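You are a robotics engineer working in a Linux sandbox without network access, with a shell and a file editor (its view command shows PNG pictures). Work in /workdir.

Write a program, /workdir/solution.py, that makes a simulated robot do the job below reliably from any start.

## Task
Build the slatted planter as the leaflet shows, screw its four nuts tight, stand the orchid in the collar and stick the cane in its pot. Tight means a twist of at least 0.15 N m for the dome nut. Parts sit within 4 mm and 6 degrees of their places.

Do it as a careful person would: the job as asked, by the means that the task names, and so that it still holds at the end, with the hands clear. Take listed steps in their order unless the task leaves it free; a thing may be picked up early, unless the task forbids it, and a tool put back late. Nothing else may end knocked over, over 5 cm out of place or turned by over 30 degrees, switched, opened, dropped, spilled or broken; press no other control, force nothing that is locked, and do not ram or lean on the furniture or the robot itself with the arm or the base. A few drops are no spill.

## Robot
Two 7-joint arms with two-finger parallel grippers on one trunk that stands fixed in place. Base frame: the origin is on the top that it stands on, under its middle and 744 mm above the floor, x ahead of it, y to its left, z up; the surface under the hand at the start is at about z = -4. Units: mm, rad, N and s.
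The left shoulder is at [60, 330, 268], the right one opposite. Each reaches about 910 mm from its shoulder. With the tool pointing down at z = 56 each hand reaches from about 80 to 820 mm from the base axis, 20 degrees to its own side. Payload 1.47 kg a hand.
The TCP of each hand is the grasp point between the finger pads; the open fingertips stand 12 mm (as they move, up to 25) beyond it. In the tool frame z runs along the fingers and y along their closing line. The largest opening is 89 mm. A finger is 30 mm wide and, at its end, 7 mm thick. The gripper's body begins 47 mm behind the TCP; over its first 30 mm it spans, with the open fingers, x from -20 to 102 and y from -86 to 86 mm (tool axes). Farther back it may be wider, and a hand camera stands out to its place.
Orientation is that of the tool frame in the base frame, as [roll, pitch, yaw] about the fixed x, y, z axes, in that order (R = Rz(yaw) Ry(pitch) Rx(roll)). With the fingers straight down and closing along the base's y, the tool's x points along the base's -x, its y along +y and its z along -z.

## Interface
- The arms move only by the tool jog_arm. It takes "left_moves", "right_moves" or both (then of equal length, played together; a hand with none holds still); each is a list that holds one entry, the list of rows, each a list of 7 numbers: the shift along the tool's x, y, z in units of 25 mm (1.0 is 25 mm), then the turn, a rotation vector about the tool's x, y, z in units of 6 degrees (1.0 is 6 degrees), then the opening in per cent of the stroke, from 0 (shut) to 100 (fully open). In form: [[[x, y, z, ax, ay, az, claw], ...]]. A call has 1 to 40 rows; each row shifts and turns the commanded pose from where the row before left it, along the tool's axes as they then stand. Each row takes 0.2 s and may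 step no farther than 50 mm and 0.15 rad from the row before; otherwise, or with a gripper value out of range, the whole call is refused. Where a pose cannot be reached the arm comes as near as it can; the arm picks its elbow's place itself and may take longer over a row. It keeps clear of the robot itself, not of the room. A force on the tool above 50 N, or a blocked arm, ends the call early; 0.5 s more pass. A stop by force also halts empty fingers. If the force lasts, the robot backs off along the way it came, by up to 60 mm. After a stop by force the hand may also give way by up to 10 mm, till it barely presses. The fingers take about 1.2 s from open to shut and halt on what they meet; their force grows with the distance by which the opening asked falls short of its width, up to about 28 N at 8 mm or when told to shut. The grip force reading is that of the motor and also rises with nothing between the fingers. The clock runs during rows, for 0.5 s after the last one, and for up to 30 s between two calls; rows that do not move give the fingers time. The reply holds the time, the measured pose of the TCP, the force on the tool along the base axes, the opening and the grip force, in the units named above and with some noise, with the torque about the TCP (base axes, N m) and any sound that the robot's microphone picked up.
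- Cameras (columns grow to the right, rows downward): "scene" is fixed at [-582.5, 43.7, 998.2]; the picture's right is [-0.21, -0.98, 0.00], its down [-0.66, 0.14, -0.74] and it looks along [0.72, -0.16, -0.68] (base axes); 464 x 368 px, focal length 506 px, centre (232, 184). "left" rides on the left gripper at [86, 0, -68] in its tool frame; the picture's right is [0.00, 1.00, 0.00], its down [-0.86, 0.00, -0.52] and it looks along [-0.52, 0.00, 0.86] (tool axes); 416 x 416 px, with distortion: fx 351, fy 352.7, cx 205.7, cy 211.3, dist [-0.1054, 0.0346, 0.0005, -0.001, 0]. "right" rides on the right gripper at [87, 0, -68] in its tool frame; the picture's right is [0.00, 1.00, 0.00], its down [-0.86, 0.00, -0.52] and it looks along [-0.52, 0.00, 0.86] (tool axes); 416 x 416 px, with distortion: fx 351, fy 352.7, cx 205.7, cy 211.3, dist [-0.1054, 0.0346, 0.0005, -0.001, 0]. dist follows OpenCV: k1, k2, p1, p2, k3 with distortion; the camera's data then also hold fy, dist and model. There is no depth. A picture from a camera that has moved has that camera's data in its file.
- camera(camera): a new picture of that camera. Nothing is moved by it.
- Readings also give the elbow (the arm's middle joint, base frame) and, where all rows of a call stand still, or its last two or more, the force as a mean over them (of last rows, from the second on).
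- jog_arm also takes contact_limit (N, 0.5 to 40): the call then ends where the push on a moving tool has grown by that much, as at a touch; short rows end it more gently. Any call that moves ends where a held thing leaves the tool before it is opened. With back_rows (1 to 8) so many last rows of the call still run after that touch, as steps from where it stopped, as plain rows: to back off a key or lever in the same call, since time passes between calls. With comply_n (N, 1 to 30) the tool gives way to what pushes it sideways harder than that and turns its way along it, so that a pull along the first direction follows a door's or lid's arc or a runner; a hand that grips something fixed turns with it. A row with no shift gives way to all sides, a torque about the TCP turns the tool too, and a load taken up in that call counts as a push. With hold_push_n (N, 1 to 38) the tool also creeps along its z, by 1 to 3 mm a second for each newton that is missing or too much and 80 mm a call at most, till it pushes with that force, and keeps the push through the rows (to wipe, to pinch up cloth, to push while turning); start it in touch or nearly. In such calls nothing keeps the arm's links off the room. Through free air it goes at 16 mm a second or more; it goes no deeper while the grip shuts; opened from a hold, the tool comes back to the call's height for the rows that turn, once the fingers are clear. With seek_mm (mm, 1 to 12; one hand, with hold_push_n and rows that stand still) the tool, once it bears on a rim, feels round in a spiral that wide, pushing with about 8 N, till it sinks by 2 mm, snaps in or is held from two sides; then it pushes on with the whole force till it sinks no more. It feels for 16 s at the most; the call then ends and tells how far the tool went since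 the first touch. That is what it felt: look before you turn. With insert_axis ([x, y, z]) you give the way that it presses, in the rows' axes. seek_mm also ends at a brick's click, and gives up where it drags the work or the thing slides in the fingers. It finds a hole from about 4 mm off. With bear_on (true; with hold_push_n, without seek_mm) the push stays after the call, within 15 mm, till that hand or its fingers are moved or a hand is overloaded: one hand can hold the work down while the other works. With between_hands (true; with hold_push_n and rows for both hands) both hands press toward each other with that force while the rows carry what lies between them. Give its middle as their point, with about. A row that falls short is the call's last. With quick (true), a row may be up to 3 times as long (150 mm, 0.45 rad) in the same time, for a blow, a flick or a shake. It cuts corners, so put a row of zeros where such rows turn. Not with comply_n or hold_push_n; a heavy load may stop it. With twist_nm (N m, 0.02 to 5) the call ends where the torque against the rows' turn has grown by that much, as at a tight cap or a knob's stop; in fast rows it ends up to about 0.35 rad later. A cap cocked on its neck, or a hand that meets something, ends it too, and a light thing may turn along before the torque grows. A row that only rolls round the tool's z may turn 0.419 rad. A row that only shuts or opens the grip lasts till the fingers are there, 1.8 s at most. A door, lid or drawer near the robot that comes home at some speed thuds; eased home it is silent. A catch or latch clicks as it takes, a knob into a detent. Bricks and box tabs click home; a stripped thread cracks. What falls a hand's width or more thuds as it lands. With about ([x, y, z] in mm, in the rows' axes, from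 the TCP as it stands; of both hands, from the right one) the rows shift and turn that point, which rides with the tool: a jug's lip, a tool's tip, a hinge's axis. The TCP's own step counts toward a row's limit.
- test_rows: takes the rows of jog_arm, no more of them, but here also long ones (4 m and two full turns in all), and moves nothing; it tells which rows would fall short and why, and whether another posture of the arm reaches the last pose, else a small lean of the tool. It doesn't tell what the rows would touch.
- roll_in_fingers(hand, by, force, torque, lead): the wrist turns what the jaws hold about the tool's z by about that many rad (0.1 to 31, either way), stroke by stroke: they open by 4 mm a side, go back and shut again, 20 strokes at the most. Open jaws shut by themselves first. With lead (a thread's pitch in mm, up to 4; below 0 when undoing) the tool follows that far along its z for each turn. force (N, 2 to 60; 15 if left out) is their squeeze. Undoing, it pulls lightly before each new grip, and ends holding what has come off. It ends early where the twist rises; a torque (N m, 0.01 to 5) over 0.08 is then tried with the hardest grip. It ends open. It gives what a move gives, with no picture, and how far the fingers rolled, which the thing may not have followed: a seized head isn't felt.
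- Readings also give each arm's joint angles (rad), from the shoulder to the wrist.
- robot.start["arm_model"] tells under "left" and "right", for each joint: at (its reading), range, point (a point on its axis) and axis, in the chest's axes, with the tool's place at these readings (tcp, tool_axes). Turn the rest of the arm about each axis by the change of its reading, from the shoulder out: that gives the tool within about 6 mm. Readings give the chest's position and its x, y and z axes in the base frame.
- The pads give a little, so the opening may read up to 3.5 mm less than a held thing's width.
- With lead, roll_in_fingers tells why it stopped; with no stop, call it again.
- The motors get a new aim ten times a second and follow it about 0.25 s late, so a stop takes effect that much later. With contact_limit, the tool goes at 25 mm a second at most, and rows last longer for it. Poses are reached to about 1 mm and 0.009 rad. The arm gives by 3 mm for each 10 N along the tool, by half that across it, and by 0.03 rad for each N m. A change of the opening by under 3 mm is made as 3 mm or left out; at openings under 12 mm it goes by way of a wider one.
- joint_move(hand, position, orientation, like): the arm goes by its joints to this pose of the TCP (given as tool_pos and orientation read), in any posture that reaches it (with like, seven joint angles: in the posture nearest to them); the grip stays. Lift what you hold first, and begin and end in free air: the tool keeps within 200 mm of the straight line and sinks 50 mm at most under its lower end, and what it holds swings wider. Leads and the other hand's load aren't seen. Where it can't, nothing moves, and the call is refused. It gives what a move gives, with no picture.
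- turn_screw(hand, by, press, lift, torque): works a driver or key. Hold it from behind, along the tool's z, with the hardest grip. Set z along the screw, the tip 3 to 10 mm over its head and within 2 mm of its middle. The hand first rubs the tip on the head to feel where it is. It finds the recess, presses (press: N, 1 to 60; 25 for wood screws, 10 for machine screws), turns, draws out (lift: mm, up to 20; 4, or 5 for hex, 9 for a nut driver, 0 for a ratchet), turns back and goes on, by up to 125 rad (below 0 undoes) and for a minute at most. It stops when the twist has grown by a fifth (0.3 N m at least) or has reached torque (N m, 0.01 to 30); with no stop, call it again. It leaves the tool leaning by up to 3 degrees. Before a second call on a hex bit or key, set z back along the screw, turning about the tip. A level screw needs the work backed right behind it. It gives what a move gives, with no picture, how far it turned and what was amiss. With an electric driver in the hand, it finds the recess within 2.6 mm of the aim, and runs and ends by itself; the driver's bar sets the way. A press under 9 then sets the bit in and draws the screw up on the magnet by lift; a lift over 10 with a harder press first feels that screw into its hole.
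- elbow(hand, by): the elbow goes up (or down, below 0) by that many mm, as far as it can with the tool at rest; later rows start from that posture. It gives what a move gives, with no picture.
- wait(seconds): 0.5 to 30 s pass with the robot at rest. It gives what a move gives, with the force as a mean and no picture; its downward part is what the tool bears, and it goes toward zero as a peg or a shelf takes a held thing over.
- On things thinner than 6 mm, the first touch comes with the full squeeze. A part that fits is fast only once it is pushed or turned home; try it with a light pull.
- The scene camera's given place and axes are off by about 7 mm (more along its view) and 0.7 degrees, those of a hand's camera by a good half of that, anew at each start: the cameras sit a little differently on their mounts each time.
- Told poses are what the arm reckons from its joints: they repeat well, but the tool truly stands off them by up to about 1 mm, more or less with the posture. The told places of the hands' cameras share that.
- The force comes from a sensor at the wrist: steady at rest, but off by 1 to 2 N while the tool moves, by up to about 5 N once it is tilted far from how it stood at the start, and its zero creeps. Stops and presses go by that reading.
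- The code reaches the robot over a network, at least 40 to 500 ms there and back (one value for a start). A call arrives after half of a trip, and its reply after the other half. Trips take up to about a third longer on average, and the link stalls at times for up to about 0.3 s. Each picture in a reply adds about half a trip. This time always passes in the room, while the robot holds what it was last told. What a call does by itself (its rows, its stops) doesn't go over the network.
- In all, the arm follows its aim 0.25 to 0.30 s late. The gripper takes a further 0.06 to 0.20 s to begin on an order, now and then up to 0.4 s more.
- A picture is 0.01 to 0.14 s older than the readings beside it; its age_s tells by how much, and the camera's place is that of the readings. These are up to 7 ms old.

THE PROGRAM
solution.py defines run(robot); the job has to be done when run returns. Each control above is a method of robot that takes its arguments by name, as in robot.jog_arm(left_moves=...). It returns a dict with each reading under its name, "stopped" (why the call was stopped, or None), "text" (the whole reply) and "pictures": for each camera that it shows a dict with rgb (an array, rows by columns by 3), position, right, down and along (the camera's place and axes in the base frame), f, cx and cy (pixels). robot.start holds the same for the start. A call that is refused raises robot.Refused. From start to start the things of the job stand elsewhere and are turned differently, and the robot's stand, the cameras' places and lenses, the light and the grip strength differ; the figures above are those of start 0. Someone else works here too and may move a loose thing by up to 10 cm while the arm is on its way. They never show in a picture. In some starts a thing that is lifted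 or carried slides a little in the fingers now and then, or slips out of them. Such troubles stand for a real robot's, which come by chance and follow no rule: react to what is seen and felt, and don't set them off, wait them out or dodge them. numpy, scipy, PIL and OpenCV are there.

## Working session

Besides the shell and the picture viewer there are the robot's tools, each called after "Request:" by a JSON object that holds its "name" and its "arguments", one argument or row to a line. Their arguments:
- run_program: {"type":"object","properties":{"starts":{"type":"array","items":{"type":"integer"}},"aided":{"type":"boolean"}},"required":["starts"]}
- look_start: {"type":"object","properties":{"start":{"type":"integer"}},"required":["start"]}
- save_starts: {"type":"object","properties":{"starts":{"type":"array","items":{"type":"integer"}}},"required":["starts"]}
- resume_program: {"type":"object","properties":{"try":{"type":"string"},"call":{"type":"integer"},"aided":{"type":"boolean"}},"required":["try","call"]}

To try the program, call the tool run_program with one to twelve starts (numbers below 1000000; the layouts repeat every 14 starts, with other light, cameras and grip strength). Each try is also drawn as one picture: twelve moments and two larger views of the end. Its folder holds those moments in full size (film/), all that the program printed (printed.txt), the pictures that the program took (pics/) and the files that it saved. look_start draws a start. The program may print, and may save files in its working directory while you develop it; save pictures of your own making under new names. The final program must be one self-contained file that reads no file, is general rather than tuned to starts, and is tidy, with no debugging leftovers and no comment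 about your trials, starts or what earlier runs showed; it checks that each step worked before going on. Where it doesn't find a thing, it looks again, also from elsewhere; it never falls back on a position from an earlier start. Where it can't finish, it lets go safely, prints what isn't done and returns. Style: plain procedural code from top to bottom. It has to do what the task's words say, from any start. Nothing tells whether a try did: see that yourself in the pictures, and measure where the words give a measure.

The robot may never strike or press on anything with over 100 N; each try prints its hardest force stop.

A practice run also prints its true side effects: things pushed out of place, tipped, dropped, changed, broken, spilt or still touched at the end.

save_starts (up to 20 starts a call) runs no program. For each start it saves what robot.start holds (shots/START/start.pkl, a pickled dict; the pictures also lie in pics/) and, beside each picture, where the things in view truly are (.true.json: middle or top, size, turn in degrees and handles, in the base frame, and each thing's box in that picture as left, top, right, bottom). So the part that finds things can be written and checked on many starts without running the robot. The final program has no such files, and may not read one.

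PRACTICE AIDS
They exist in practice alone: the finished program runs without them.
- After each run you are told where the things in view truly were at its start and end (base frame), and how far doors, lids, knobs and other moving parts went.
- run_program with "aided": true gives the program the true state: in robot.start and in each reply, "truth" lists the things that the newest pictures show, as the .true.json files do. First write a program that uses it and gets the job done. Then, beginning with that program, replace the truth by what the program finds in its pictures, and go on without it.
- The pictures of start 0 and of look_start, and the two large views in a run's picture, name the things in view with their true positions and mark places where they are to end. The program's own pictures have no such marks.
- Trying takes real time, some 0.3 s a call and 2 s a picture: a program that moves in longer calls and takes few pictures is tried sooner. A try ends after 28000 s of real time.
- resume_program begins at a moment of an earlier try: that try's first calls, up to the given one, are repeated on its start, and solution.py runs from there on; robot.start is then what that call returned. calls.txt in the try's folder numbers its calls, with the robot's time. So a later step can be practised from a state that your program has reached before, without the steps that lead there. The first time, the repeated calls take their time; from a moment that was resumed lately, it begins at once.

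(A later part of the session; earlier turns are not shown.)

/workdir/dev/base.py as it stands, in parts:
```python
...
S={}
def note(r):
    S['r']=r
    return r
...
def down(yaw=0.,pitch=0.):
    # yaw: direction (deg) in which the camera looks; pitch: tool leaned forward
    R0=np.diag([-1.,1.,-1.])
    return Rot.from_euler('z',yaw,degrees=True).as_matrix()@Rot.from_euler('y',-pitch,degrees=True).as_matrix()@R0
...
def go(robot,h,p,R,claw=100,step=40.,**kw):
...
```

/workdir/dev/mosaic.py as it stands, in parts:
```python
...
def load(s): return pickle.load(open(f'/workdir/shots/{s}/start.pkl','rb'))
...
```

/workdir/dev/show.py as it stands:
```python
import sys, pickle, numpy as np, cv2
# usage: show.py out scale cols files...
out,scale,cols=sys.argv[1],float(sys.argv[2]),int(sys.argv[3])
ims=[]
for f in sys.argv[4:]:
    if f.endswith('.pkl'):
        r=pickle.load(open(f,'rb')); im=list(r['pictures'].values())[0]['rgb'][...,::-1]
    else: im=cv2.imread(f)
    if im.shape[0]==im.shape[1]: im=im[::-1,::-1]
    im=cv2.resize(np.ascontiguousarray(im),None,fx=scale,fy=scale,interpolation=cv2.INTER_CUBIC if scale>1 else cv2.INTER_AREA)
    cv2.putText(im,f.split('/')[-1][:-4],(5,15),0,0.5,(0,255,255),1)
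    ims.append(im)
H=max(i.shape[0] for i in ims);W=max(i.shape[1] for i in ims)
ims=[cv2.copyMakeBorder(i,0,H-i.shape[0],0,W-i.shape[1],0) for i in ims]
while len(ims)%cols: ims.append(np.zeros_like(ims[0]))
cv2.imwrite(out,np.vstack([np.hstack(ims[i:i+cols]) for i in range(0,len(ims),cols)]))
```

View /workdir/dev/v.png

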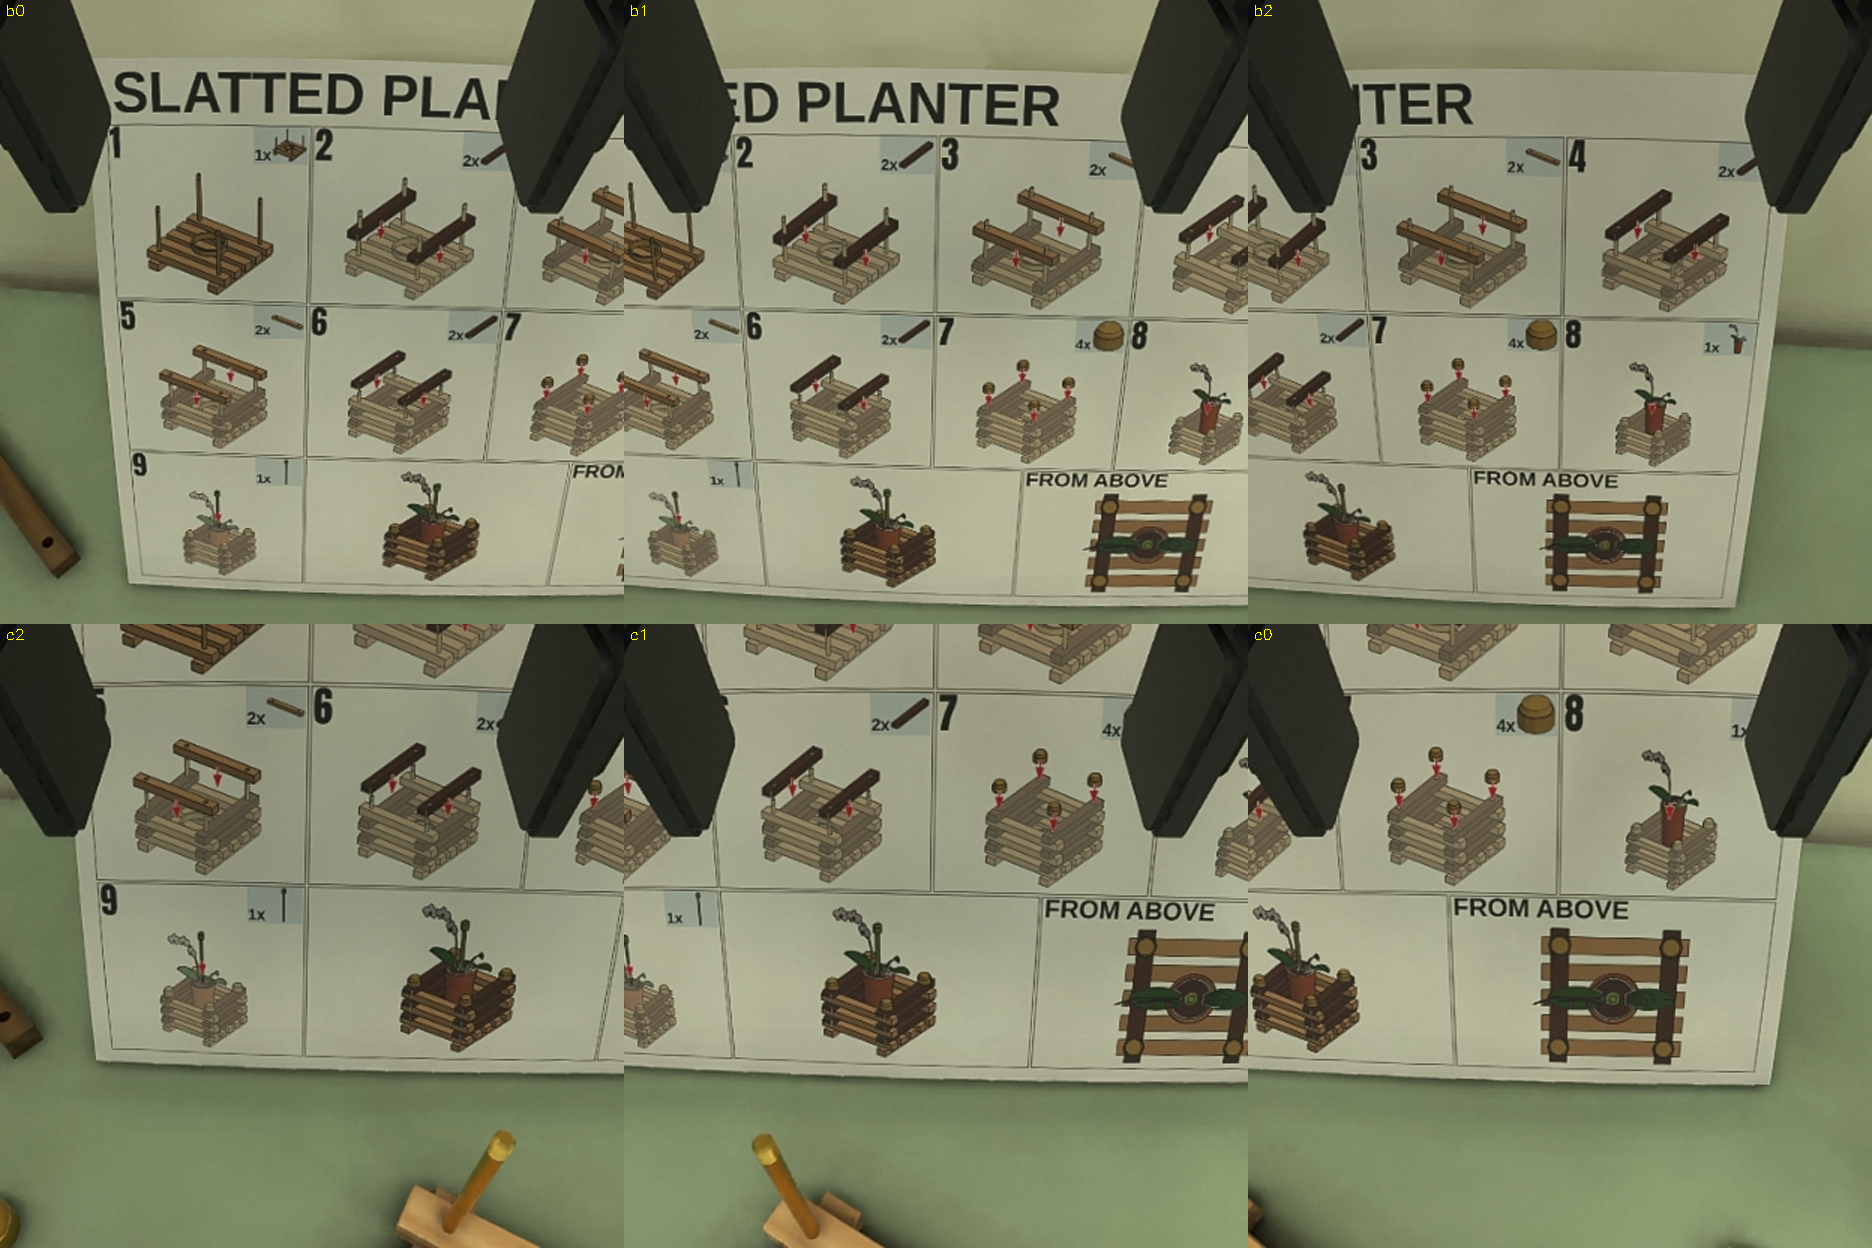

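View /workdir/dev/v2.png

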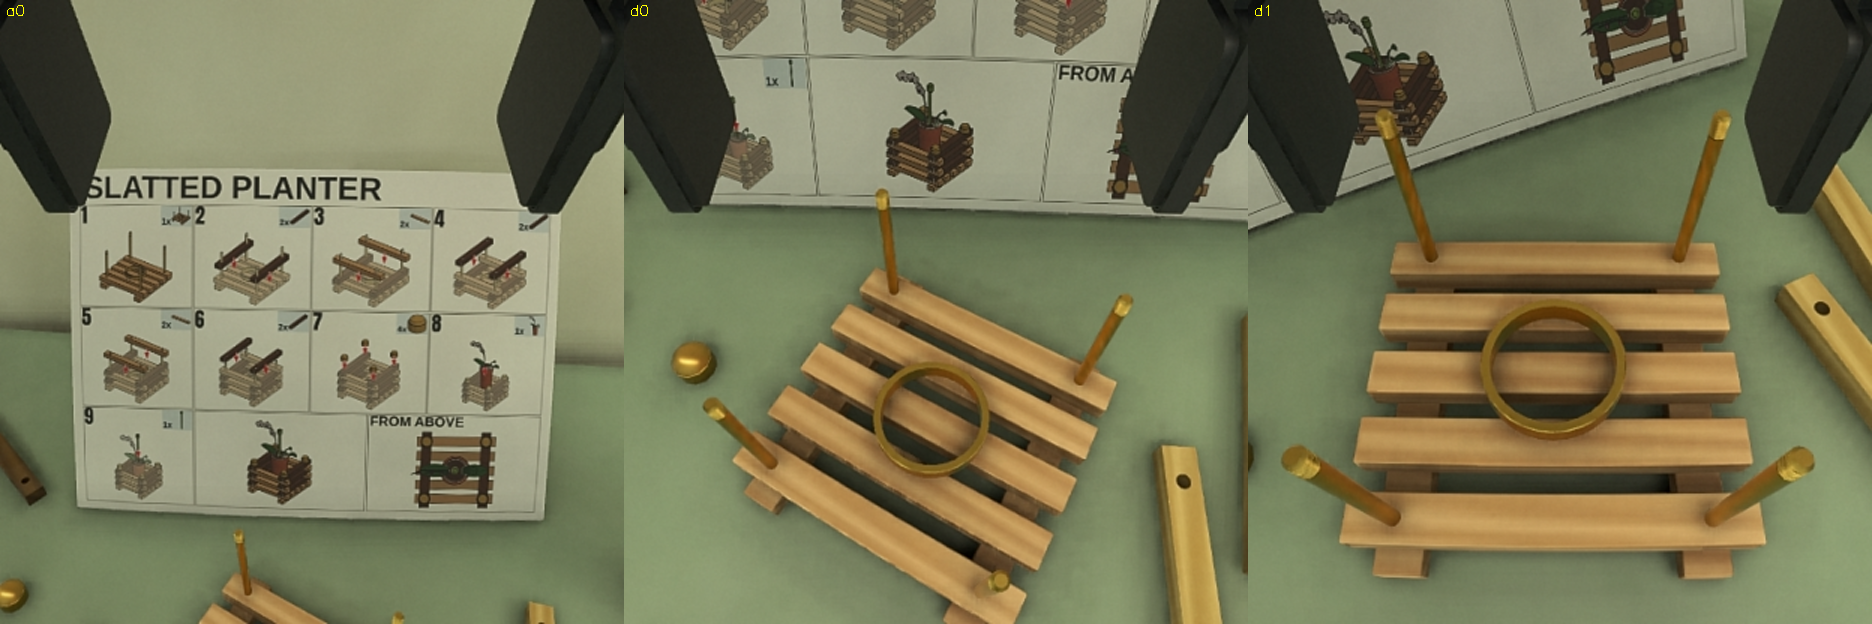

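View /workdir/runs/002_start1/film.png

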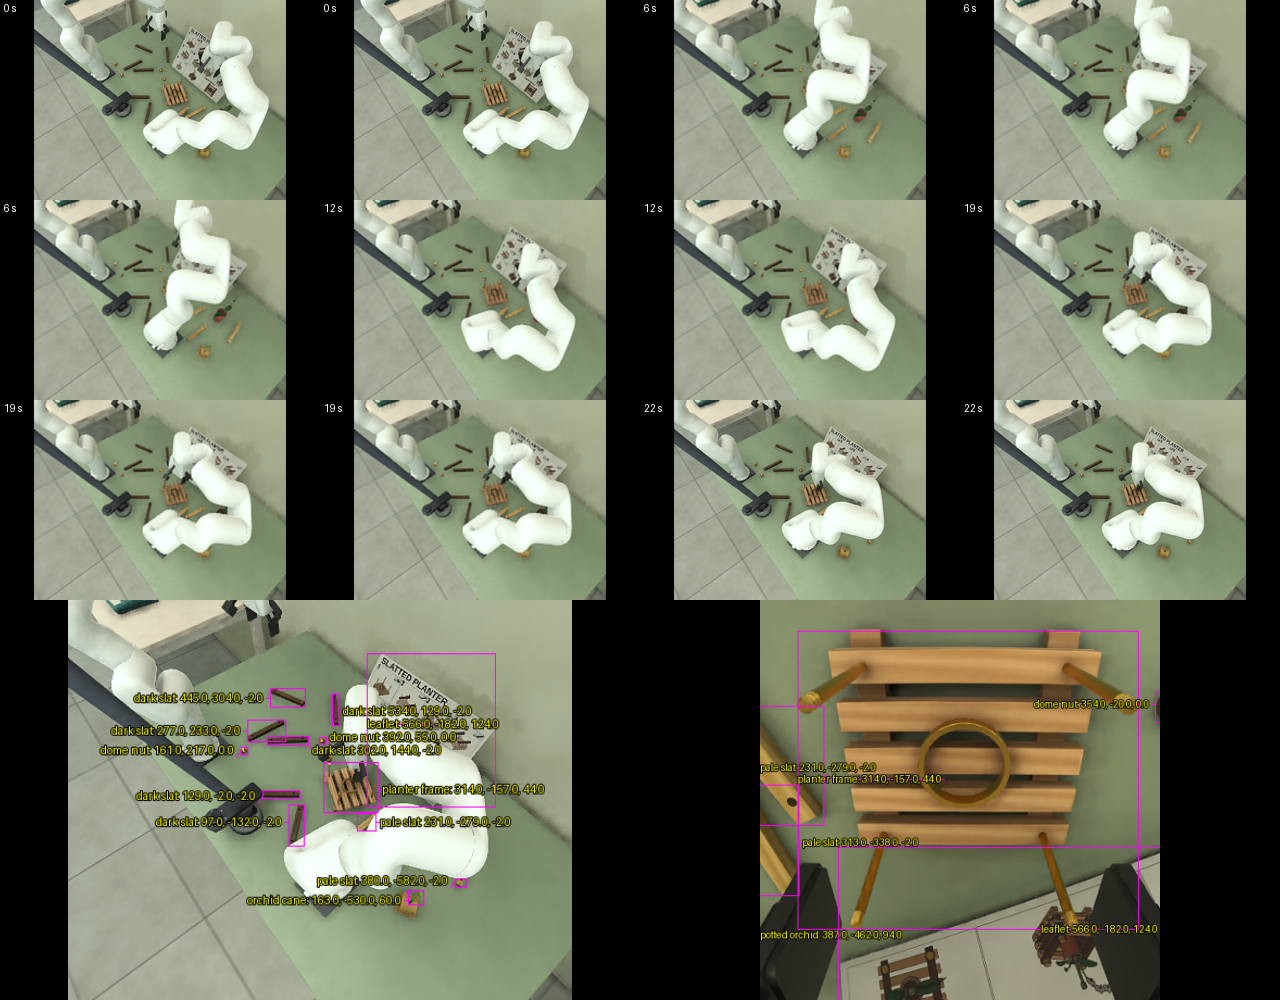

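```bash
cd /workdir && ls runs/002_start1/film; python3 - <<'EOF'
import pickle,numpy as np
from scipy.spatial.transform import Rotation as Rot
np.set_printoptions(precision=3,suppress=True,linewidth=200)
for s in range(20):
    d=pickle.load(open(f'shots/{s}/start.pkl','rb'))
    for h in ['left','right']:
        p=d['pictures'][h]; R=Rot.from_euler('xyz',d[h+'_orientation']).as_matrix()
        print(s,h,R.T@(p['position']-d[h+'_tool_pos']),R.T@p['along'],p['f'],p['fy'],p['cx'],p['cy'],p['dist'][:2],p['rgb'].shape, np.array(d[h+'_joint angles']))
EOF
```

```text
00_0s.png
01_0s.png
02_6s.png
03_6s.png
04_6s.png
05_12s.png
06_12s.png
07_19s.png
08_19s.png
09_19s.png
10_22s.png
11_22s.png
0 left [ 85.399  -1.79  -67.099] [-0.517 -0.     0.856] 351.0 352.7 205.7 211.3 [-0.105  0.035] (416, 416, 3) [ 0.59  -0.145  0.119  1.934  0.017  1.353 -2.438]
0 right [ 87.135  -0.128 -67.626] [-0.517 -0.     0.856] 351.0 352.7 205.7 211.3 [-0.105  0.035] (416, 416, 3) [ 1.382 -0.77  -1.101  2.063 -0.668  1.51  -2.665]
1 left [ 85.798  -1.476 -66.999] [-0.517  0.001  0.856] 351.0 352.7 205.7 211.3 [-0.105  0.035] (416, 416, 3) [ 0.759 -0.23  -0.084  2.039 -0.021  1.332 -2.461]
1 right [ 87.165   0.04  -67.675] [-0.516 -0.001  0.857] 351.0 352.7 205.7 211.3 [-0.105  0.035] (416, 416, 3) [ 1.524 -0.754 -1.086  2.244 -0.667  1.361 -2.403]
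2 left [ 85.531  -1.663 -66.828] [-0.517  0.002  0.856] 351.0 352.7 205.7 211.3 [-0.105  0.035] (416, 416, 3) [ 0.476  0.129  0.215  1.573 -0.028  1.443 -2.449]
2 right [ 87.165   0.105 -67.674] [-0.515  0.     0.857] 351.0 352.7 205.7 211.3 [-0.105  0.035] (416, 416, 3) [-0.96  -0.583  0.546  2.248  0.293  1.414  2.604]
3 left [ 85.499  -1.408 -67.001] [-0.516  0.001  0.857] 351.0 352.7 205.7 211.3 [-0.105  0.035] (416, 416, 3) [-1.096 -0.513  0.698  2.063  0.323  1.489  2.651]
3 right [ 87.2    -0.208 -67.5  ] [-0.516  0.001  0.857] 351.0 352.7 205.7 211.3 [-0.105  0.035] (416, 416, 3) [ 0.564  0.197  0.175  1.635 -0.035  1.312 -2.398]
4 left [ 85.199  -1.511 -67.101] [-0.519 -0.003  0.855] 351.0 352.7 205.7 211.3 [-0.105  0.035] (416, 416, 3) [-0.953 -0.51   0.869  2.197  0.396  1.311  2.883]
4 right [ 87.6     0.012 -67.7  ] [-0.518 -0.002  0.855] 351.0 352.7 205.7 211.3 [-0.105  0.035] (416, 416, 3) [ 0.463 -0.061  0.08   1.97   0.005  1.232 -2.602]
5 left [ 85.199  -1.474 -67.099] [-0.517  0.001  0.856] 351.0 352.7 205.7 211.3 [-0.105  0.035] (416, 416, 3) [ 0.466 -0.019  0.103  1.948  0.002  1.213 -2.573]
5 right [ 87.064  -0.092 -67.874] [-0.516  0.     0.856] 351.0 352.7 205.7 211.3 [-0.105  0.035] (416, 416, 3) [ 1.059 -0.789 -0.607  2.258 -0.417  1.573 -2.539]
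6 left [ 85.599  -1.608 -67.001] [-0.517  0.     0.856] 351.0 352.7 205.7 211.3 [-0.105  0.035] (416, 416, 3) [ 0.623  0.417  0.154  1.522 -0.066  1.21  -2.354]
6 right [ 86.965   0.005 -67.774] [-0.516 -0.     0.857] 351.0 352.7 205.7 211.3 [-0.105  0.035] (416, 416, 3) [-1.072 -0.375  0.545  2.18   0.199  1.292  2.527]
7 left [ 85.435  -1.225 -67.13 ] [-0.519  0.001  0.855] 351.0 352.7 205.7 211.3 [-0.105  0.035] (416, 416, 3) [ 0.454  0.01   0.133  1.958  0.     1.173 -2.555]
7 right [ 87.2    -0.124 -68.   ] [-0.518  0.001  0.856] 351.0 352.7 205.7 211.3 [-0.105  0.035] (416, 416, 3) [ 1.026 -0.906 -0.569  2.253 -0.442  1.696 -2.55 ]
8 left [ 85.434  -1.462 -67.029] [-0.517  0.001  0.856] 351.0 352.7 205.7 211.3 [-0.105  0.035] (416, 416, 3) [ 0.846 -0.539 -0.489  2.325 -0.251  1.312 -2.656]
8 right [ 87.1     0.188 -67.6  ] [-0.517 -0.001  0.856] 351.0 352.7 205.7 211.3 [-0.105  0.035] (416, 416, 3) [ 0.496  0.017  0.098  1.93  -0.002  1.196 -2.548]
9 left [ 85.499  -1.323 -67.101] [-0.518 -0.001  0.855] 351.0 352.7 205.7 211.3 [-0.105  0.035] (416, 416, 3) [ 0.998 -0.342 -0.323  2.047 -0.108  1.421 -2.435]
9 right [ 87.9     0.012 -67.1  ] [-0.518 -0.     0.855] 351.0 352.7 205.7 211.3 [-0.105  0.035] (416, 416, 3) [ 1.025 -0.443 -0.374  2.147 -0.159  1.414 -2.431]
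10 left [ 85.601  -1.325 -67.101] [-0.518  0.001  0.856] 351.0 352.7 205.7 211.3 [-0.105  0.035] (416, 416, 3) [ 0.419 -0.035  0.136  1.983  0.005  1.194 -2.588]
10 right [ 87.132   0.011 -67.687] [-0.518  0.002  0.856] 351.0 352.7 205.7 211.3 [-0.105  0.035] (416, 416, 3) [-0.93  -0.599  0.583  2.25   0.319  1.417  2.658]
11 left [ 85.406  -1.353 -67.101] [-0.518 -0.002  0.855] 351.0 352.7 205.7 211.3 [-0.105  0.035] (416, 416, 3) [ 0.641 -0.145  0.068  2.014  0.01   1.272 -2.435]
11 right [ 87.365   0.172 -67.775] [-0.517 -0.001  0.856] 351.0 352.7 205.7 211.3 [-0.105  0.035] (416, 416, 3) [-1.11  -0.253  0.806  2.086  0.194  1.237  2.759]
12 left [ 85.801  -1.122 -67.   ] [-0.517 -0.002  0.856] 351.0 352.7 205.7 211.3 [-0.105  0.035] (416, 416, 3) [ 0.843 -0.244 -0.394  2.21  -0.101  1.161 -2.641]
12 right [ 87.268  -0.076 -67.913] [-0.517 -0.001  0.856] 351.0 352.7 205.7 211.3 [-0.105  0.035] (416, 416, 3) [ 1.065 -0.454 -0.396  2.075 -0.169  1.491 -2.423]
13 left [ 85.565  -1.795 -67.272] [-0.518 -0.     0.856] 351.0 352.7 205.7 211.3 [-0.105  0.035] (416, 416, 3) [-0.871 -0.513  0.4    2.269  0.197  1.354  2.58 ]
13 right [ 85.461  -0.068 -64.959] [-0.519  0.     0.855] 351.0 352.7 205.7 211.3 [-0.105  0.035] (416, 416, 3) [ 0.738  0.346  0.093  1.491 -0.03   1.309 -2.306]
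14 left [ 86.403  -1.702 -66.299] [-0.517 -0.001  0.856] 351.0 352.7 205.7 211.3 [-0.105  0.035] (416, 416, 3) [ 0.654 -0.185  0.033  2.018  0.007  1.307 -2.454]
14 right [ 87.2    -0.205 -67.6  ] [-0.517 -0.001  0.856] 351.0 352.7 205.7 211.3 [-0.105  0.035] (416, 416, 3) [-0.942 -0.56   0.553  2.149  0.284  1.487  2.656]
15 left [ 85.499  -1.407 -67.401] [-0.518  0.001  0.855] 351.0 352.7 205.7 211.3 [-0.105  0.035] (416, 416, 3) [ 0.433 -0.017  0.134  1.976  0.002  1.185 -2.576]
15 right [ 86.964   0.031 -67.874] [-0.518  0.002  0.855] 351.0 352.7 205.7 211.3 [-0.105  0.035] (416, 416, 3) [ 1.271 -0.667 -0.934  2.185 -0.529  1.417 -2.601]
16 left [ 85.399  -1.811 -67.201] [-0.518 -0.001  0.855] 351.0 352.7 205.7 211.3 [-0.105  0.035] (416, 416, 3) [ 0.44   0.045  0.169  1.934 -0.009  1.164 -2.529]
16 right [ 87.1    -0.195 -67.5  ] [-0.519 -0.001  0.855] 351.0 352.7 205.7 211.3 [-0.105  0.035] (416, 416, 3) [-1.103 -0.565  0.695  2.126  0.351  1.475  2.616]
17 left [ 85.303  -1.458 -66.702] [-0.518  0.001  0.855] 351.0 352.7 205.7 211.3 [-0.105  0.035] (416, 416, 3) [-1.236 -0.326  0.81   2.171  0.251  1.211  2.601]
17 right [ 87.3     0.079 -67.8  ] [-0.518  0.     0.856] 351.0 352.7 205.7 211.3 [-0.105  0.035] (416, 416, 3) [ 0.602  0.229  0.155  1.422 -0.035  1.494 -2.386]
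18 left [ 85.391  -1.671 -67.203] [-0.517  0.002  0.856] 351.0 352.7 205.7 211.3 [-0.105  0.035] (416, 416, 3) [-1.689 -1.166  0.867  2.037  0.845  1.932  2.264]
18 right [ 86.8    -0.111 -67.1  ] [-0.517  0.     0.856] 351.0 352.7 205.7 211.3 [-0.105  0.035] (416, 416, 3) [ 0.625 -0.194  0.051  1.894  0.009  1.442 -2.466]
19 left [ 85.599  -1.295 -66.901] [-0.517  0.     0.856] 351.0 352.7 205.7 211.3 [-0.105  0.035] (416, 416, 3) [ 0.618 -0.171  0.075  1.918  0.012  1.393 -2.452]
19 right [ 87.065  -0.189 -67.874] [-0.516  0.     0.857] 351.0 352.7 205.7 211.3 [-0.105  0.035] (416, 416, 3) [ 1.054 -0.789 -0.625  2.309 -0.429  1.522 -2.536]
```

```bash
cd /workdir
cat > dev/e2.py <<'EOF'
def view(robot,h,target,yaw,dist,pitch=0,claw=100,name=None):
    R=down(yaw,pitch)
    cam=np.array(target,float)-dist*(R@np.array([-0.517,0,0.856]))
    p=cam-R@np.array([87,0,-67.6])
    go(robot,h,p,R,claw)
    print('   q',S['r'][h+'_joint angles'],S['r'][h+'_elbow'])
    if name:
        r=robot.camera(camera=h); r['read']={k:v for k,v in S['r'].items() if k not in('pictures','text')}
        pickle.dump(r,open(name+'.pkl','wb'))
def run(robot):
    note(robot.start)
    h='right'
    go(robot,'left',[300,400,380],down(-30))
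    t=time.time()
    def j(row,n=1):
        r=note(robot.jog_arm(right_moves=[[row]*n]))
        print(row,r['right_tool_pos'],r['right_orientation'],r['right_width'],r['time_s'],r['right_joint angles'])
    for i in range(3): j([0,0,0,0,0,0,100])
    for i in range(6): j([0.01,0,0,0,0,0,100])
    for i in range(6): j([-0.01,0,0,0,0,0,100])
    for i in range(4): j([0,0.02,0,0,0,0,100])
    for i in range(4): j([0,0,0,0,0,0.03,100])
    for i in range(2):
        j([1,0,0,0,0,0,100]); j([0,0,0,0,0,0,100]); j([-1,0,0,0,0,0,100]); j([0,0,0,0,0,0,100])
    print('real',time.time()-t)
    F=[467,-45,60]
    for i,(yaw,d) in enumerate([(-22,260),(-67,300),(-112,260),(-157,380),(-202,380)]):
        view(robot,h,F,yaw,d,name='f%d'%i)
    for i,c in enumerate([70,45,22,0]):
        r=note(robot.jog_arm(right_moves=[[[0,0,0,0,0,0,c]]*4]))
        print(c,r['right_width'],r['right_finger_force'])
        view(robot,h,F,-202,380,claw=c,name='g%d'%i)
    view(robot,h,[325,-51,5],-112,300,name='n0')
    view(robot,h,[325,-51,5],-112,130,name='n1')
    view(robot,h,[325,-51,5],-90,130,pitch=25,name='n2')
    go(robot,h,[400,-200,330],down(-90))
    O=[526,-403,100]
    view(robot,h,O,-76,330,pitch=35,name='o0')
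    view(robot,h,O,-76,280,pitch=0,name='o1')
    view(robot,h,O,-76,280,pitch=-25,name='o2')
    view(robot,h,O,-166,280,pitch=0,name='o3')
    C=[324,-397,65]
    view(robot,h,C,-166,300,pitch=0,name='c0')
    view(robot,h,C,-100,220,pitch=0,name='c1')
    view(robot,h,C,-90,200,pitch=35,name='c2')
EOF
cat dev/base.py dev/e2.py > solution.py
```

```text
(no output)
```

Request:
{"name": "run_program", "arguments": {
  "starts": [8],
  "aided": true
}}

```text
start 8: the program ran to its end; ended at 89 s after 75 calls; force stops 0; side effects: none; picture: runs/003_start8/film.png
truly, at the start (base frame, mm): planter frame middle [467.0, -45.0, 48.0], turned 158.0 degrees; dark slat middle [190.0, 140.0, 3.0], turned -35.0 degrees; dark slat middle [372.0, 144.0, 3.0], turned -103.0 degrees; pale slat middle [247.0, -138.0, 3.0], turned -178.0 degrees; pale slat middle [475.0, -253.0, 3.0], turned 36.0 degrees; dark slat middle [236.0, -22.0, 3.0], turned -76.0 degrees; dark slat middle [256.0, 383.0, 3.0], turned 112.0 degrees; pale slat middle [343.0, -514.0, 3.0], turned 13.0 degrees; pale slat middle [207.0, -320.0, 3.0], turned -55.0 degrees; dark slat middle [557.0, 282.0, 3.0], turned 95.0 degrees; dark slat middle [449.0, 368.0, 3.0], turned -178.0 degrees; potted orchid middle [526.0, -403.0, 99.0], turned -166.0 degrees; orchid cane middle [324.0, -397.0, 65.0], turned -84.0 degrees; dome nut middle [309.0, 38.0, 5.0], turned 85.0 degrees; dome nut middle [325.0, -51.0, 5.0], turned 53.0 degrees; dome nut middle [337.0, 422.0, 5.0], turned -101.0 degrees
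truly, at the end (base frame, mm): planter frame middle [475.0, -38.0, 48.0], turned 156.0 degrees; dark slat middle [190.0, 140.0, 3.0], turned -35.0 degrees; dark slat middle [372.0, 144.0, 3.0], turned -103.0 degrees; pale slat middle [247.0, -138.0, 3.0], turned -178.0 degrees; pale slat middle [475.0, -253.0, 3.0], turned 36.0 degrees; dark slat middle [236.0, -22.0, 3.0], turned -76.0 degrees; dark slat middle [256.0, 383.0, 3.0], turned 112.0 degrees; pale slat middle [343.0, -514.0, 3.0], turned 13.0 degrees; pale slat middle [207.0, -320.0, 3.0], turned -55.0 degrees; dark slat middle [557.0, 282.0, 3.0], turned 95.0 degrees; dark slat middle [449.0, 368.0, 3.0], turned -178.0 degrees; potted orchid middle [526.0, -403.0, 99.0], turned -166.0 degrees; orchid cane middle [324.0, -397.0, 65.0], turned -84.0 degrees; dome nut middle [309.0, 38.0, 5.0], turned 85.0 degrees; dome nut middle [325.0, -51.0, 5.0], turned 53.0 degrees; dome nut middle [337.0, 422.0, 5.0], turned -101.0 degrees
4, 0.798] [179.9, -262.0, 532.2]
45 40.0 0.0
go right [568.5 -86.  317.7] err [-0.1  0.4 -0.3] [ 0.002 -0.    -0.001] t 52.5 F [-0.1, 0.0, -0.3]
   q [0.576, 0.309, -0.162, 1.396, 0.051, 1.44, 0.798] [179.9, -262.0, 532.2]
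22 20.0 0.1
go right [568.5 -86.  317.7] err [-0.4 -0.8 -0.1] [ 0.002 -0.    -0.001] t 55.9 F [-0.1, 0.0, -0.2]
   q [0.576, 0.305, -0.162, 1.4, 0.051, 1.44, 0.798] [180.0, -262.0, 531.9]
0 0.0 22.3
go right [568.5 -86.  317.7] err [ 0.2  0.1 -0.1] [0.002 0.    0.007] t 59.6 F [0.1, -0.1, 0.0]
   q [0.578, 0.309, -0.162, 1.395, 0.051, 1.442, 0.806] [180.8, -261.9, 531.0]
go right [350.5  12.1 194.2] err [ 0.3 -1.   0.8] [ 0.002  0.002 -0.001] t 63.5 F [0.0, 0.2, -0.5]
   q [0.752, -0.035, 0.11, 2.18, 0.007, 0.995, -0.33] [87.1, -296.9, 563.0]
go right [317.6 -69.3  48.7] err [-0.5 -0.8 -0.6] [ 0.001  0.002 -0.001] t 65.9 F [0.0, 0.1, -0.1]
   q [0.703, 0.023, 0.087, 2.627, -0.002, 0.492, -0.396] [102.0, -288.2, 560.1]
go right [325.  -50.5  53. ] err [0.7 0.9 0.1] [-0.005 -0.006  0.002] t 68.2 F [0.0, 0.0, 0.1]
   q [0.89, 0.284, 0.056, 2.218, -0.318, 1.026, -0.405] [141.0, -225.2, 534.9]
go right [ 400 -200  330] err [ 0.8 -0.9 -0.5] [ 0.004  0.005 -0.002] t 71.4 F [-0.2, 0.0, -0.3]
go right [ 479.6 -217.   228.1] err [-0.4 -0.1  0.4] [ 0.005 -0.003  0.004] t 73.2 F [0.8, -0.1, 0.0]
   q [0.686, 0.007, -0.133, 2.098, -0.604, 1.306, -1.014] [106.1, -301.0, 561.0]
go right [ 512.  -347.   272.1] err [ 0.6  0.3 -0.1] [-0.004  0.    -0.004] t 75.4 F [-0.2, -0.2, -0.3]
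   q [0.456, -0.093, -0.473, 2.005, -0.044, 1.216, -1.819] [88.0, -343.2, 564.0]
go right [ 530.9 -422.8  280.4] err [0.4 0.4 0.5] [ 0.001 -0.002  0.002] t 77.5 F [0.0, 0.5, -0.8]
   q [0.199, 0.243, -0.651, 1.644, 0.471, 1.602, -2.328] [175.1, -339.0, 542.0]
go right [ 582.  -389.   272.1] err [-0.7 -0.3 -0.4] [0.007 0.    0.001] t 81.1 F [-0.1, -0.2, 0.0]
   q [0.562, 0.216, -0.754, 1.714, 0.161, 1.276, -0.471] [163.8, -307.0, 545.9]
go right [ 390.1 -380.5  254.2] err [-0.1 -0.7 -1. ] [-0.002  0.003 -0.004] t 83.4 F [0.0, -0.2, -0.3]
   q [0.534, -0.592, -0.571, 2.416, -0.325, 1.251, -0.101] [-35.0, -419.1, 535.9]
go right [ 328.6 -370.7  185.7] err [-0.   0.5  0.5] [-0.001  0.    -0.004] t 86.5 F [0.0, -0.1, 0.2]
   q [0.681, -0.908, -0.731, 2.71, -0.588, 1.251, -1.018] [-78.9, -487.0, 479.1]
go right [ 324.  -324.1  140.5] err [ 0.  -0.6 -0.2] [ 0.008 -0.001  0.005] t 88.8 F [0.9, -0.3, 0.8]
   q [0.852, -0.414, -0.387, 2.721, -0.712, 1.262, -0.663] [27.0, -398.1, 556.1]
```

```bash
cd /workdir; R=$(ls -d runs/* | tail -1); cut -c1-200 $R/printed.txt;  python3 dev/show.py dev/v.png 1.3 3 $R/o?.pkl $R/c[12].pkl $R/n[12].pkl $R/g2.pkl
```

```text
go left [300 400 380] err [-0.7  0.2 -0.6] [-0.002 -0.004 -0.   ] t 2.0 F [0.1, -0.2, -0.2]
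[0, 0, 0, 0, 0, 0, 100] [458.5, -62.1, 259.5] [3.141, 0.0, 3.14] 88.8 3.1 [0.496, 0.017, 0.098, 1.93, -0.002, 1.196, -2.546]
[0, 0, 0, 0, 0, 0, 100] [458.5, -62.0, 259.5] [3.141, 0.0, 3.14] 88.8 4.1 [0.496, 0.017, 0.098, 1.93, -0.002, 1.196, -2.546]
[0, 0, 0, 0, 0, 0, 100] [458.5, -62.1, 259.5] [3.141, 0.0, 3.14] 88.8 5.1 [0.496, 0.017, 0.098, 1.93, -0.002, 1.196, -2.546]
[0.01, 0, 0, 0, 0, 0, 100] [458.5, -62.1, 259.5] [3.141, 0.0, 3.14] 88.8 6.1 [0.496, 0.017, 0.098, 1.93, -0.002, 1.196, -2.546]
[0.01, 0, 0, 0, 0, 0, 100] [458.5, -62.1, 259.5] [3.141, 0.0, 3.14] 88.8 7.2 [0.496, 0.017, 0.098, 1.93, -0.002, 1.196, -2.546]
[0.01, 0, 0, 0, 0, 0, 100] [458.5, -62.1, 259.5] [3.141, 0.0, 3.14] 88.8 8.2 [0.496, 0.017, 0.098, 1.93, -0.002, 1.196, -2.546]
[0.01, 0, 0, 0, 0, 0, 100] [457.7, -61.7, 259.4] [3.141, 0.0, 3.141] 88.8 9.2 [0.496, 0.016, 0.098, 1.932, -0.002, 1.194, -2.545]
[0.01, 0, 0, 0, 0, 0, 100] [457.8, -61.8, 259.4] [3.141, 0.0, 3.141] 88.8 10.2 [0.496, 0.016, 0.098, 1.932, -0.002, 1.194, -2.545]
[0.01, 0, 0, 0, 0, 0, 100] [457.8, -61.8, 259.4] [3.141, 0.0, 3.141] 88.8 11.2 [0.496, 0.016, 0.098, 1.932, -0.002, 1.194, -2.545]
[-0.01, 0, 0, 0, 0, 0, 100] [457.8, -61.8, 259.4] [3.141, 0.0, 3.141] 88.8 12.3 [0.496, 0.016, 0.098, 1.932, -0.002, 1.194, -2.545]
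[-0.01, 0, 0, 0, 0, 0, 100] [457.8, -61.8, 259.4] [3.141, 0.0, 3.141] 88.8 13.3 [0.496, 0.016, 0.098, 1.932, -0.002, 1.194, -2.545]
[-0.01, 0, 0, 0, 0, 0, 100] [457.8, -61.8, 259.4] [3.141, 0.0, 3.141] 88.8 14.3 [0.496, 0.016, 0.098, 1.932, -0.002, 1.194, -2.545]
[-0.01, 0, 0, 0, 0, 0, 100] [458.7, -62.2, 259.3] [3.141, 0.0, 3.14] 88.8 15.3 [0.496, 0.017, 0.098, 1.93, -0.002, 1.196, -2.548]
[-0.01, 0, 0, 0, 0, 0, 100] [458.6, -62.2, 259.3] [3.141, 0.0, 3.141] 88.8 16.4 [0.496, 0.017, 0.098, 1.93, -0.002, 1.196, -2.546]
[-0.01, 0, 0, 0, 0, 0, 100] [458.6, -62.2, 259.3] [3.141, 0.0, 3.141] 88.8 17.4 [0.496, 0.017, 0.098, 1.93, -0.002, 1.196, -2.546]
[0, 0.02, 0, 0, 0, 0, 100] [458.6, -62.2, 259.3] [3.141, 0.0, 3.14] 88.8 18.4 [0.496, 0.017, 0.098, 1.93, -0.002, 1.196, -2.546]
[0, 0.02, 0, 0, 0, 0, 100] [459.1, -61.0, 259.2] [3.141, 0.0, 3.141] 88.8 19.4 [0.496, 0.021, 0.098, 1.927, -0.003, 1.196, -2.546]
[0, 0.02, 0, 0, 0, 0, 100] [458.2, -60.5, 259.3] [3.141, 0.0, 3.141] 88.8 20.4 [0.497, 0.019, 0.099, 1.929, -0.002, 1.194, -2.545]
[0, 0.02, 0, 0, 0, 0, 100] [458.8, -59.9, 259.1] [-3.14, 0.0, 3.141] 88.8 21.5 [0.497, 0.023, 0.099, 1.925, -0.003, 1.196, -2.543]
[0, 0, 0, 0, 0, 0.03, 100] [458.8, -60.0, 259.1] [3.141, 0.0, 3.141] 88.8 22.5 [0.497, 0.021, 0.099, 1.925, -0.003, 1.196, -2.543]
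[0, 0, 0, 0, 0, 0.03, 100] [458.9, -60.0, 259.1] [-3.141, 0.0, 3.131] 88.8 23.5 [0.497, 0.023, 0.099, 1.925, -0.003, 1.196, -2.534]
[0, 0, 0, 0, 0, 0.03, 100] [458.9, -60.0, 259.1] [-3.141, 0.0, 3.131] 88.8 24.5 [0.497, 0.023, 0.099, 1.925, -0.003, 1.196, -2.534]
[0, 0, 0, 0, 0, 0.03, 100] [458.8, -60.0, 259.1] [-3.141, 0.0, 3.131] 88.8 25.6 [0.497, 0.023, 0.099, 1.925, -0.003, 1.196, -2.534]
[1, 0, 0, 0, 0, 0, 100] [433.3, -59.3, 259.3] [-3.141, 0.002, 3.133] 88.8 26.8 [0.51, -0.047, 0.115, 2.004, 0.005, 1.185, -2.508]
[0, 0, 0, 0, 0, 0, 100] [433.8, -59.6, 259.0] [-3.141, 0.0, 3.131] 88.8 27.8 [0.51, -0.045, 0.115, 2.002, 0.005, 1.185, -2.51]
[-1, 0, 0, 0, 0, 0, 100] [459.2, -60.5, 259.5] [-3.14, -0.002, 3.131] 88.8 29.0 [0.494, 0.023, 0.101, 1.923, -0.003, 1.197, -2.536]
[0, 0, 0, 0, 0, 0, 100] [458.9, -60.2, 259.6] [-3.141, 0.0, 3.133] 88.8 30.0 [0.494, 0.021, 0.101, 1.925, -0.003, 1.197, -2.534]
[1, 0, 0, 0, 0, 0, 100] [433.1, -59.9, 260.0] [-3.141, 0.002, 3.133] 88.8 31.0 [0.508, -0.051, 0.117, 2.005, 0.005, 1.185, -2.51]
[0, 0, 0, 0, 0, 0, 100] [433.5, -59.8, 259.6] [-3.141, 0.0, 3.131] 88.8 32.0 [0.506, -0.047, 0.117, 2.004, 0.005, 1.187, -2.51]
[-1, 0, 0, 0, 0, 0, 100] [459.0, -59.7, 259.5] [-3.141, -0.002, 3.131] 88.8 33.0 [0.492, 0.023, 0.105, 1.922, -0.002, 1.197, -2.534]
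[0, 0, 0, 0, 0, 0, 100] [458.5, -59.5, 259.2] [-3.141, 0.0, 3.131] 88.8 34.1 [0.492, 0.021, 0.105, 1.925, -0.003, 1.196, -2.532]
real 21.5522563457489
go right [423.  -27.2 215. ] err [ 0.4 -0.1  0.8] [-0.004  0.002  0.005] t 35.5 F [0.1, 0.0, 0.0]
   q [0.541, 0.023, 0.154, 2.053, -0.002, 1.065, -2.056] [106.0, -293.1, 560.0]
go right [440.4  17.7 249.2] err [ 0.  -0.2 -1. ] [ 0.006 -0.002  0.   ] t 37.9 F [-0.1, 0.0, -0.1]
   q [0.59, 0.145, 0.161, 1.808, -0.024, 1.197, -1.213] [133.0, -271.0, 551.1]
go right [484.8  -1.  215. ] err [-0.3 -0.1  0.5] [-0.002 -0.002 -0.   ] t 40.4 F [0.2, 0.0, 0.0]
   q [0.59, 0.234, 0.079, 1.785, -0.023, 1.124, -0.513] [157.1, -261.1, 540.9]
go right [567.8  -2.2 317.7] err [0.  0.7 0.9] [-0.002  0.003 -0.001] t 42.9 F [0.0, 0.0, -0.2]
   q [0.595, 0.483, -0.031, 1.133, 0.012, 1.524, 0.166] [212.0, -229.0, 503.0]
go right [568.5 -86.  317.7] err [-0.5 -0.8 -0.5] [ 0.002 -0.    -0.001] t 45.3 F [-0.2, 0.1, -0.2]
   q [0.576, 0.305, -0.162, 1.401, 0.049, 1.438, 0.798] [179.9, -262.0, 532.2]
70 62.0 0.0
go right [568.5 -86.  317.7] err [ 0.   0.4 -0.1] [ 0.002 -0.    -0.001] t 49.0 F [0.0, 0.0, -0.3]
   q [0.576, 0.309, -0.162, 1.395, 0.051, 1.44, 0.798] [179.9, -262.0, 532.2]
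45 40.0 0.0
go right [568.5 -86.  317.7] err [-0.1  0.4 -0.3] [ 0.002 -0.    -0.001] t 52.5 F [-0.1, 0.0, -0.3]
   q [0.576, 0.309, -0.162, 1.396, 0.051, 1.44, 0.798] [179.9, -262.0, 532.2]
22 20.0 0.1
go right [568.5 -86.  317.7] err [-0.4 -0.8 -0.1] [ 0.002 -0.    -0.001] t 55.9 F [-0.1, 0.0, -0.2]
   q [0.576, 0.305, -0.162, 1.4, 0.051, 1.44, 0.798] [180.0, -262.0, 531.9]
0 0.0 22.3
go right [568.5 -86.  317.7] err [ 0.2  0.1 -0.1] [0.002 0.    0.007] t 59.6 F [0.1, -0.1, 0.0]
   q [0.578, 0.309, -0.162, 1.395, 0.051, 1.442, 0.806] [180.8, -261.9, 531.0]
go right [350.5  12.1 194.2] err [ 0.3 -1.   0.8] [ 0.002  0.002 -0.001] t 63.5 F [0.0, 0.2, -0.5]
   q [0.752, -0.035, 0.11, 2.18, 0.007, 0.995, -0.33] [87.1, -296.9, 563.0]
go right [317.6 -69.3  48.7] err [-0.5 -0.8 -0.6] [ 0.001  0.002 -0.001] t 65.9 F [0.0, 0.1, -0.1]
   q [0.703, 0.023, 0.087, 2.627, -0.002, 0.492, -0.396] [102.0, -288.2, 560.1]
go right [325.  -50.5  53. ] err [0.7 0.9 0.1] [-0.005 -0.006  0.002] t 68.2 F [0.0, 0.0, 0.1]
   q [0.89, 0.284, 0.056, 2.218, -0.318, 1.026, -0.405] [141.0, -225.2, 534.9]
go right [ 400 -200  330] err [ 0.8 -0.9 -0.5] [ 0.004  0.005 -0.002] t 71.4 F [-0.2, 0.0, -0.3]
go right [ 479.6 -217.   228.1] err [-0.4 -0.1  0.4] [ 0.005 -0.003  0.004] t 73.2 F [0.8, -0.1, 0.0]
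   q [0.686, 0.007, -0.133, 2.098, -0.604, 1.306, -1.014] [106.1, -301.0, 561.0]
go right [ 512.  -347.   272.1] err [ 0.6  0.3 -0.1] [-0.004  0.    -0.004] t 75.4 F [-0.2, -0.2, -0.3]
   q [0.456, -0.093, -0.473, 2.005, -0.044, 1.216, -1.819] [88.0, -343.2, 564.0]
go right [ 530.9 -422.8  280.4] err [0.4 0.4 0.5] [ 0.001 -0.002  0.002] t 77.5 F [0.0, 0.5, -0.8]
   q [0.199, 0.243, -0.651, 1.644, 0.471, 1.602, -2.328] [175.1, -339.0, 542.0]
go right [ 582.  -389.   272.1] err [-0.7 -0.3 -0.4] [0.007 0.    0.001] t 81.1 F [-0.1, -0.2, 0.0]
   q [0.562, 0.216, -0.754, 1.714, 0.161, 1.276, -0.471] [163.8, -307.0, 545.9]
go right [ 390.1 -380.5  254.2] err [-0.1 -0.7 -1. ] [-0.002  0.003 -0.004] t 83.4 F [0.0, -0.2, -0.3]
   q [0.534, -0.592, -0.571, 2.416, -0.325, 1.251, -0.101] [-35.0, -419.1, 535.9]
go right [ 328.6 -370.7  185.7] err [-0.   0.5  0.5] [-0.001  0.    -0.004] t 86.5 F [0.0, -0.1, 0.2]
   q [0.681, -0.908, -0.731, 2.71, -0.588, 1.251, -1.018] [-78.9, -487.0, 479.1]
go right [ 324.  -324.1  140.5] err [ 0.  -0.6 -0.2] [ 0.008 -0.001  0.005] t 88.8 F [0.9, -0.3, 0.8]
   q [0.852, -0.414, -0.387, 2.721, -0.712, 1.262, -0.663] [27.0, -398.1, 556.1]
```

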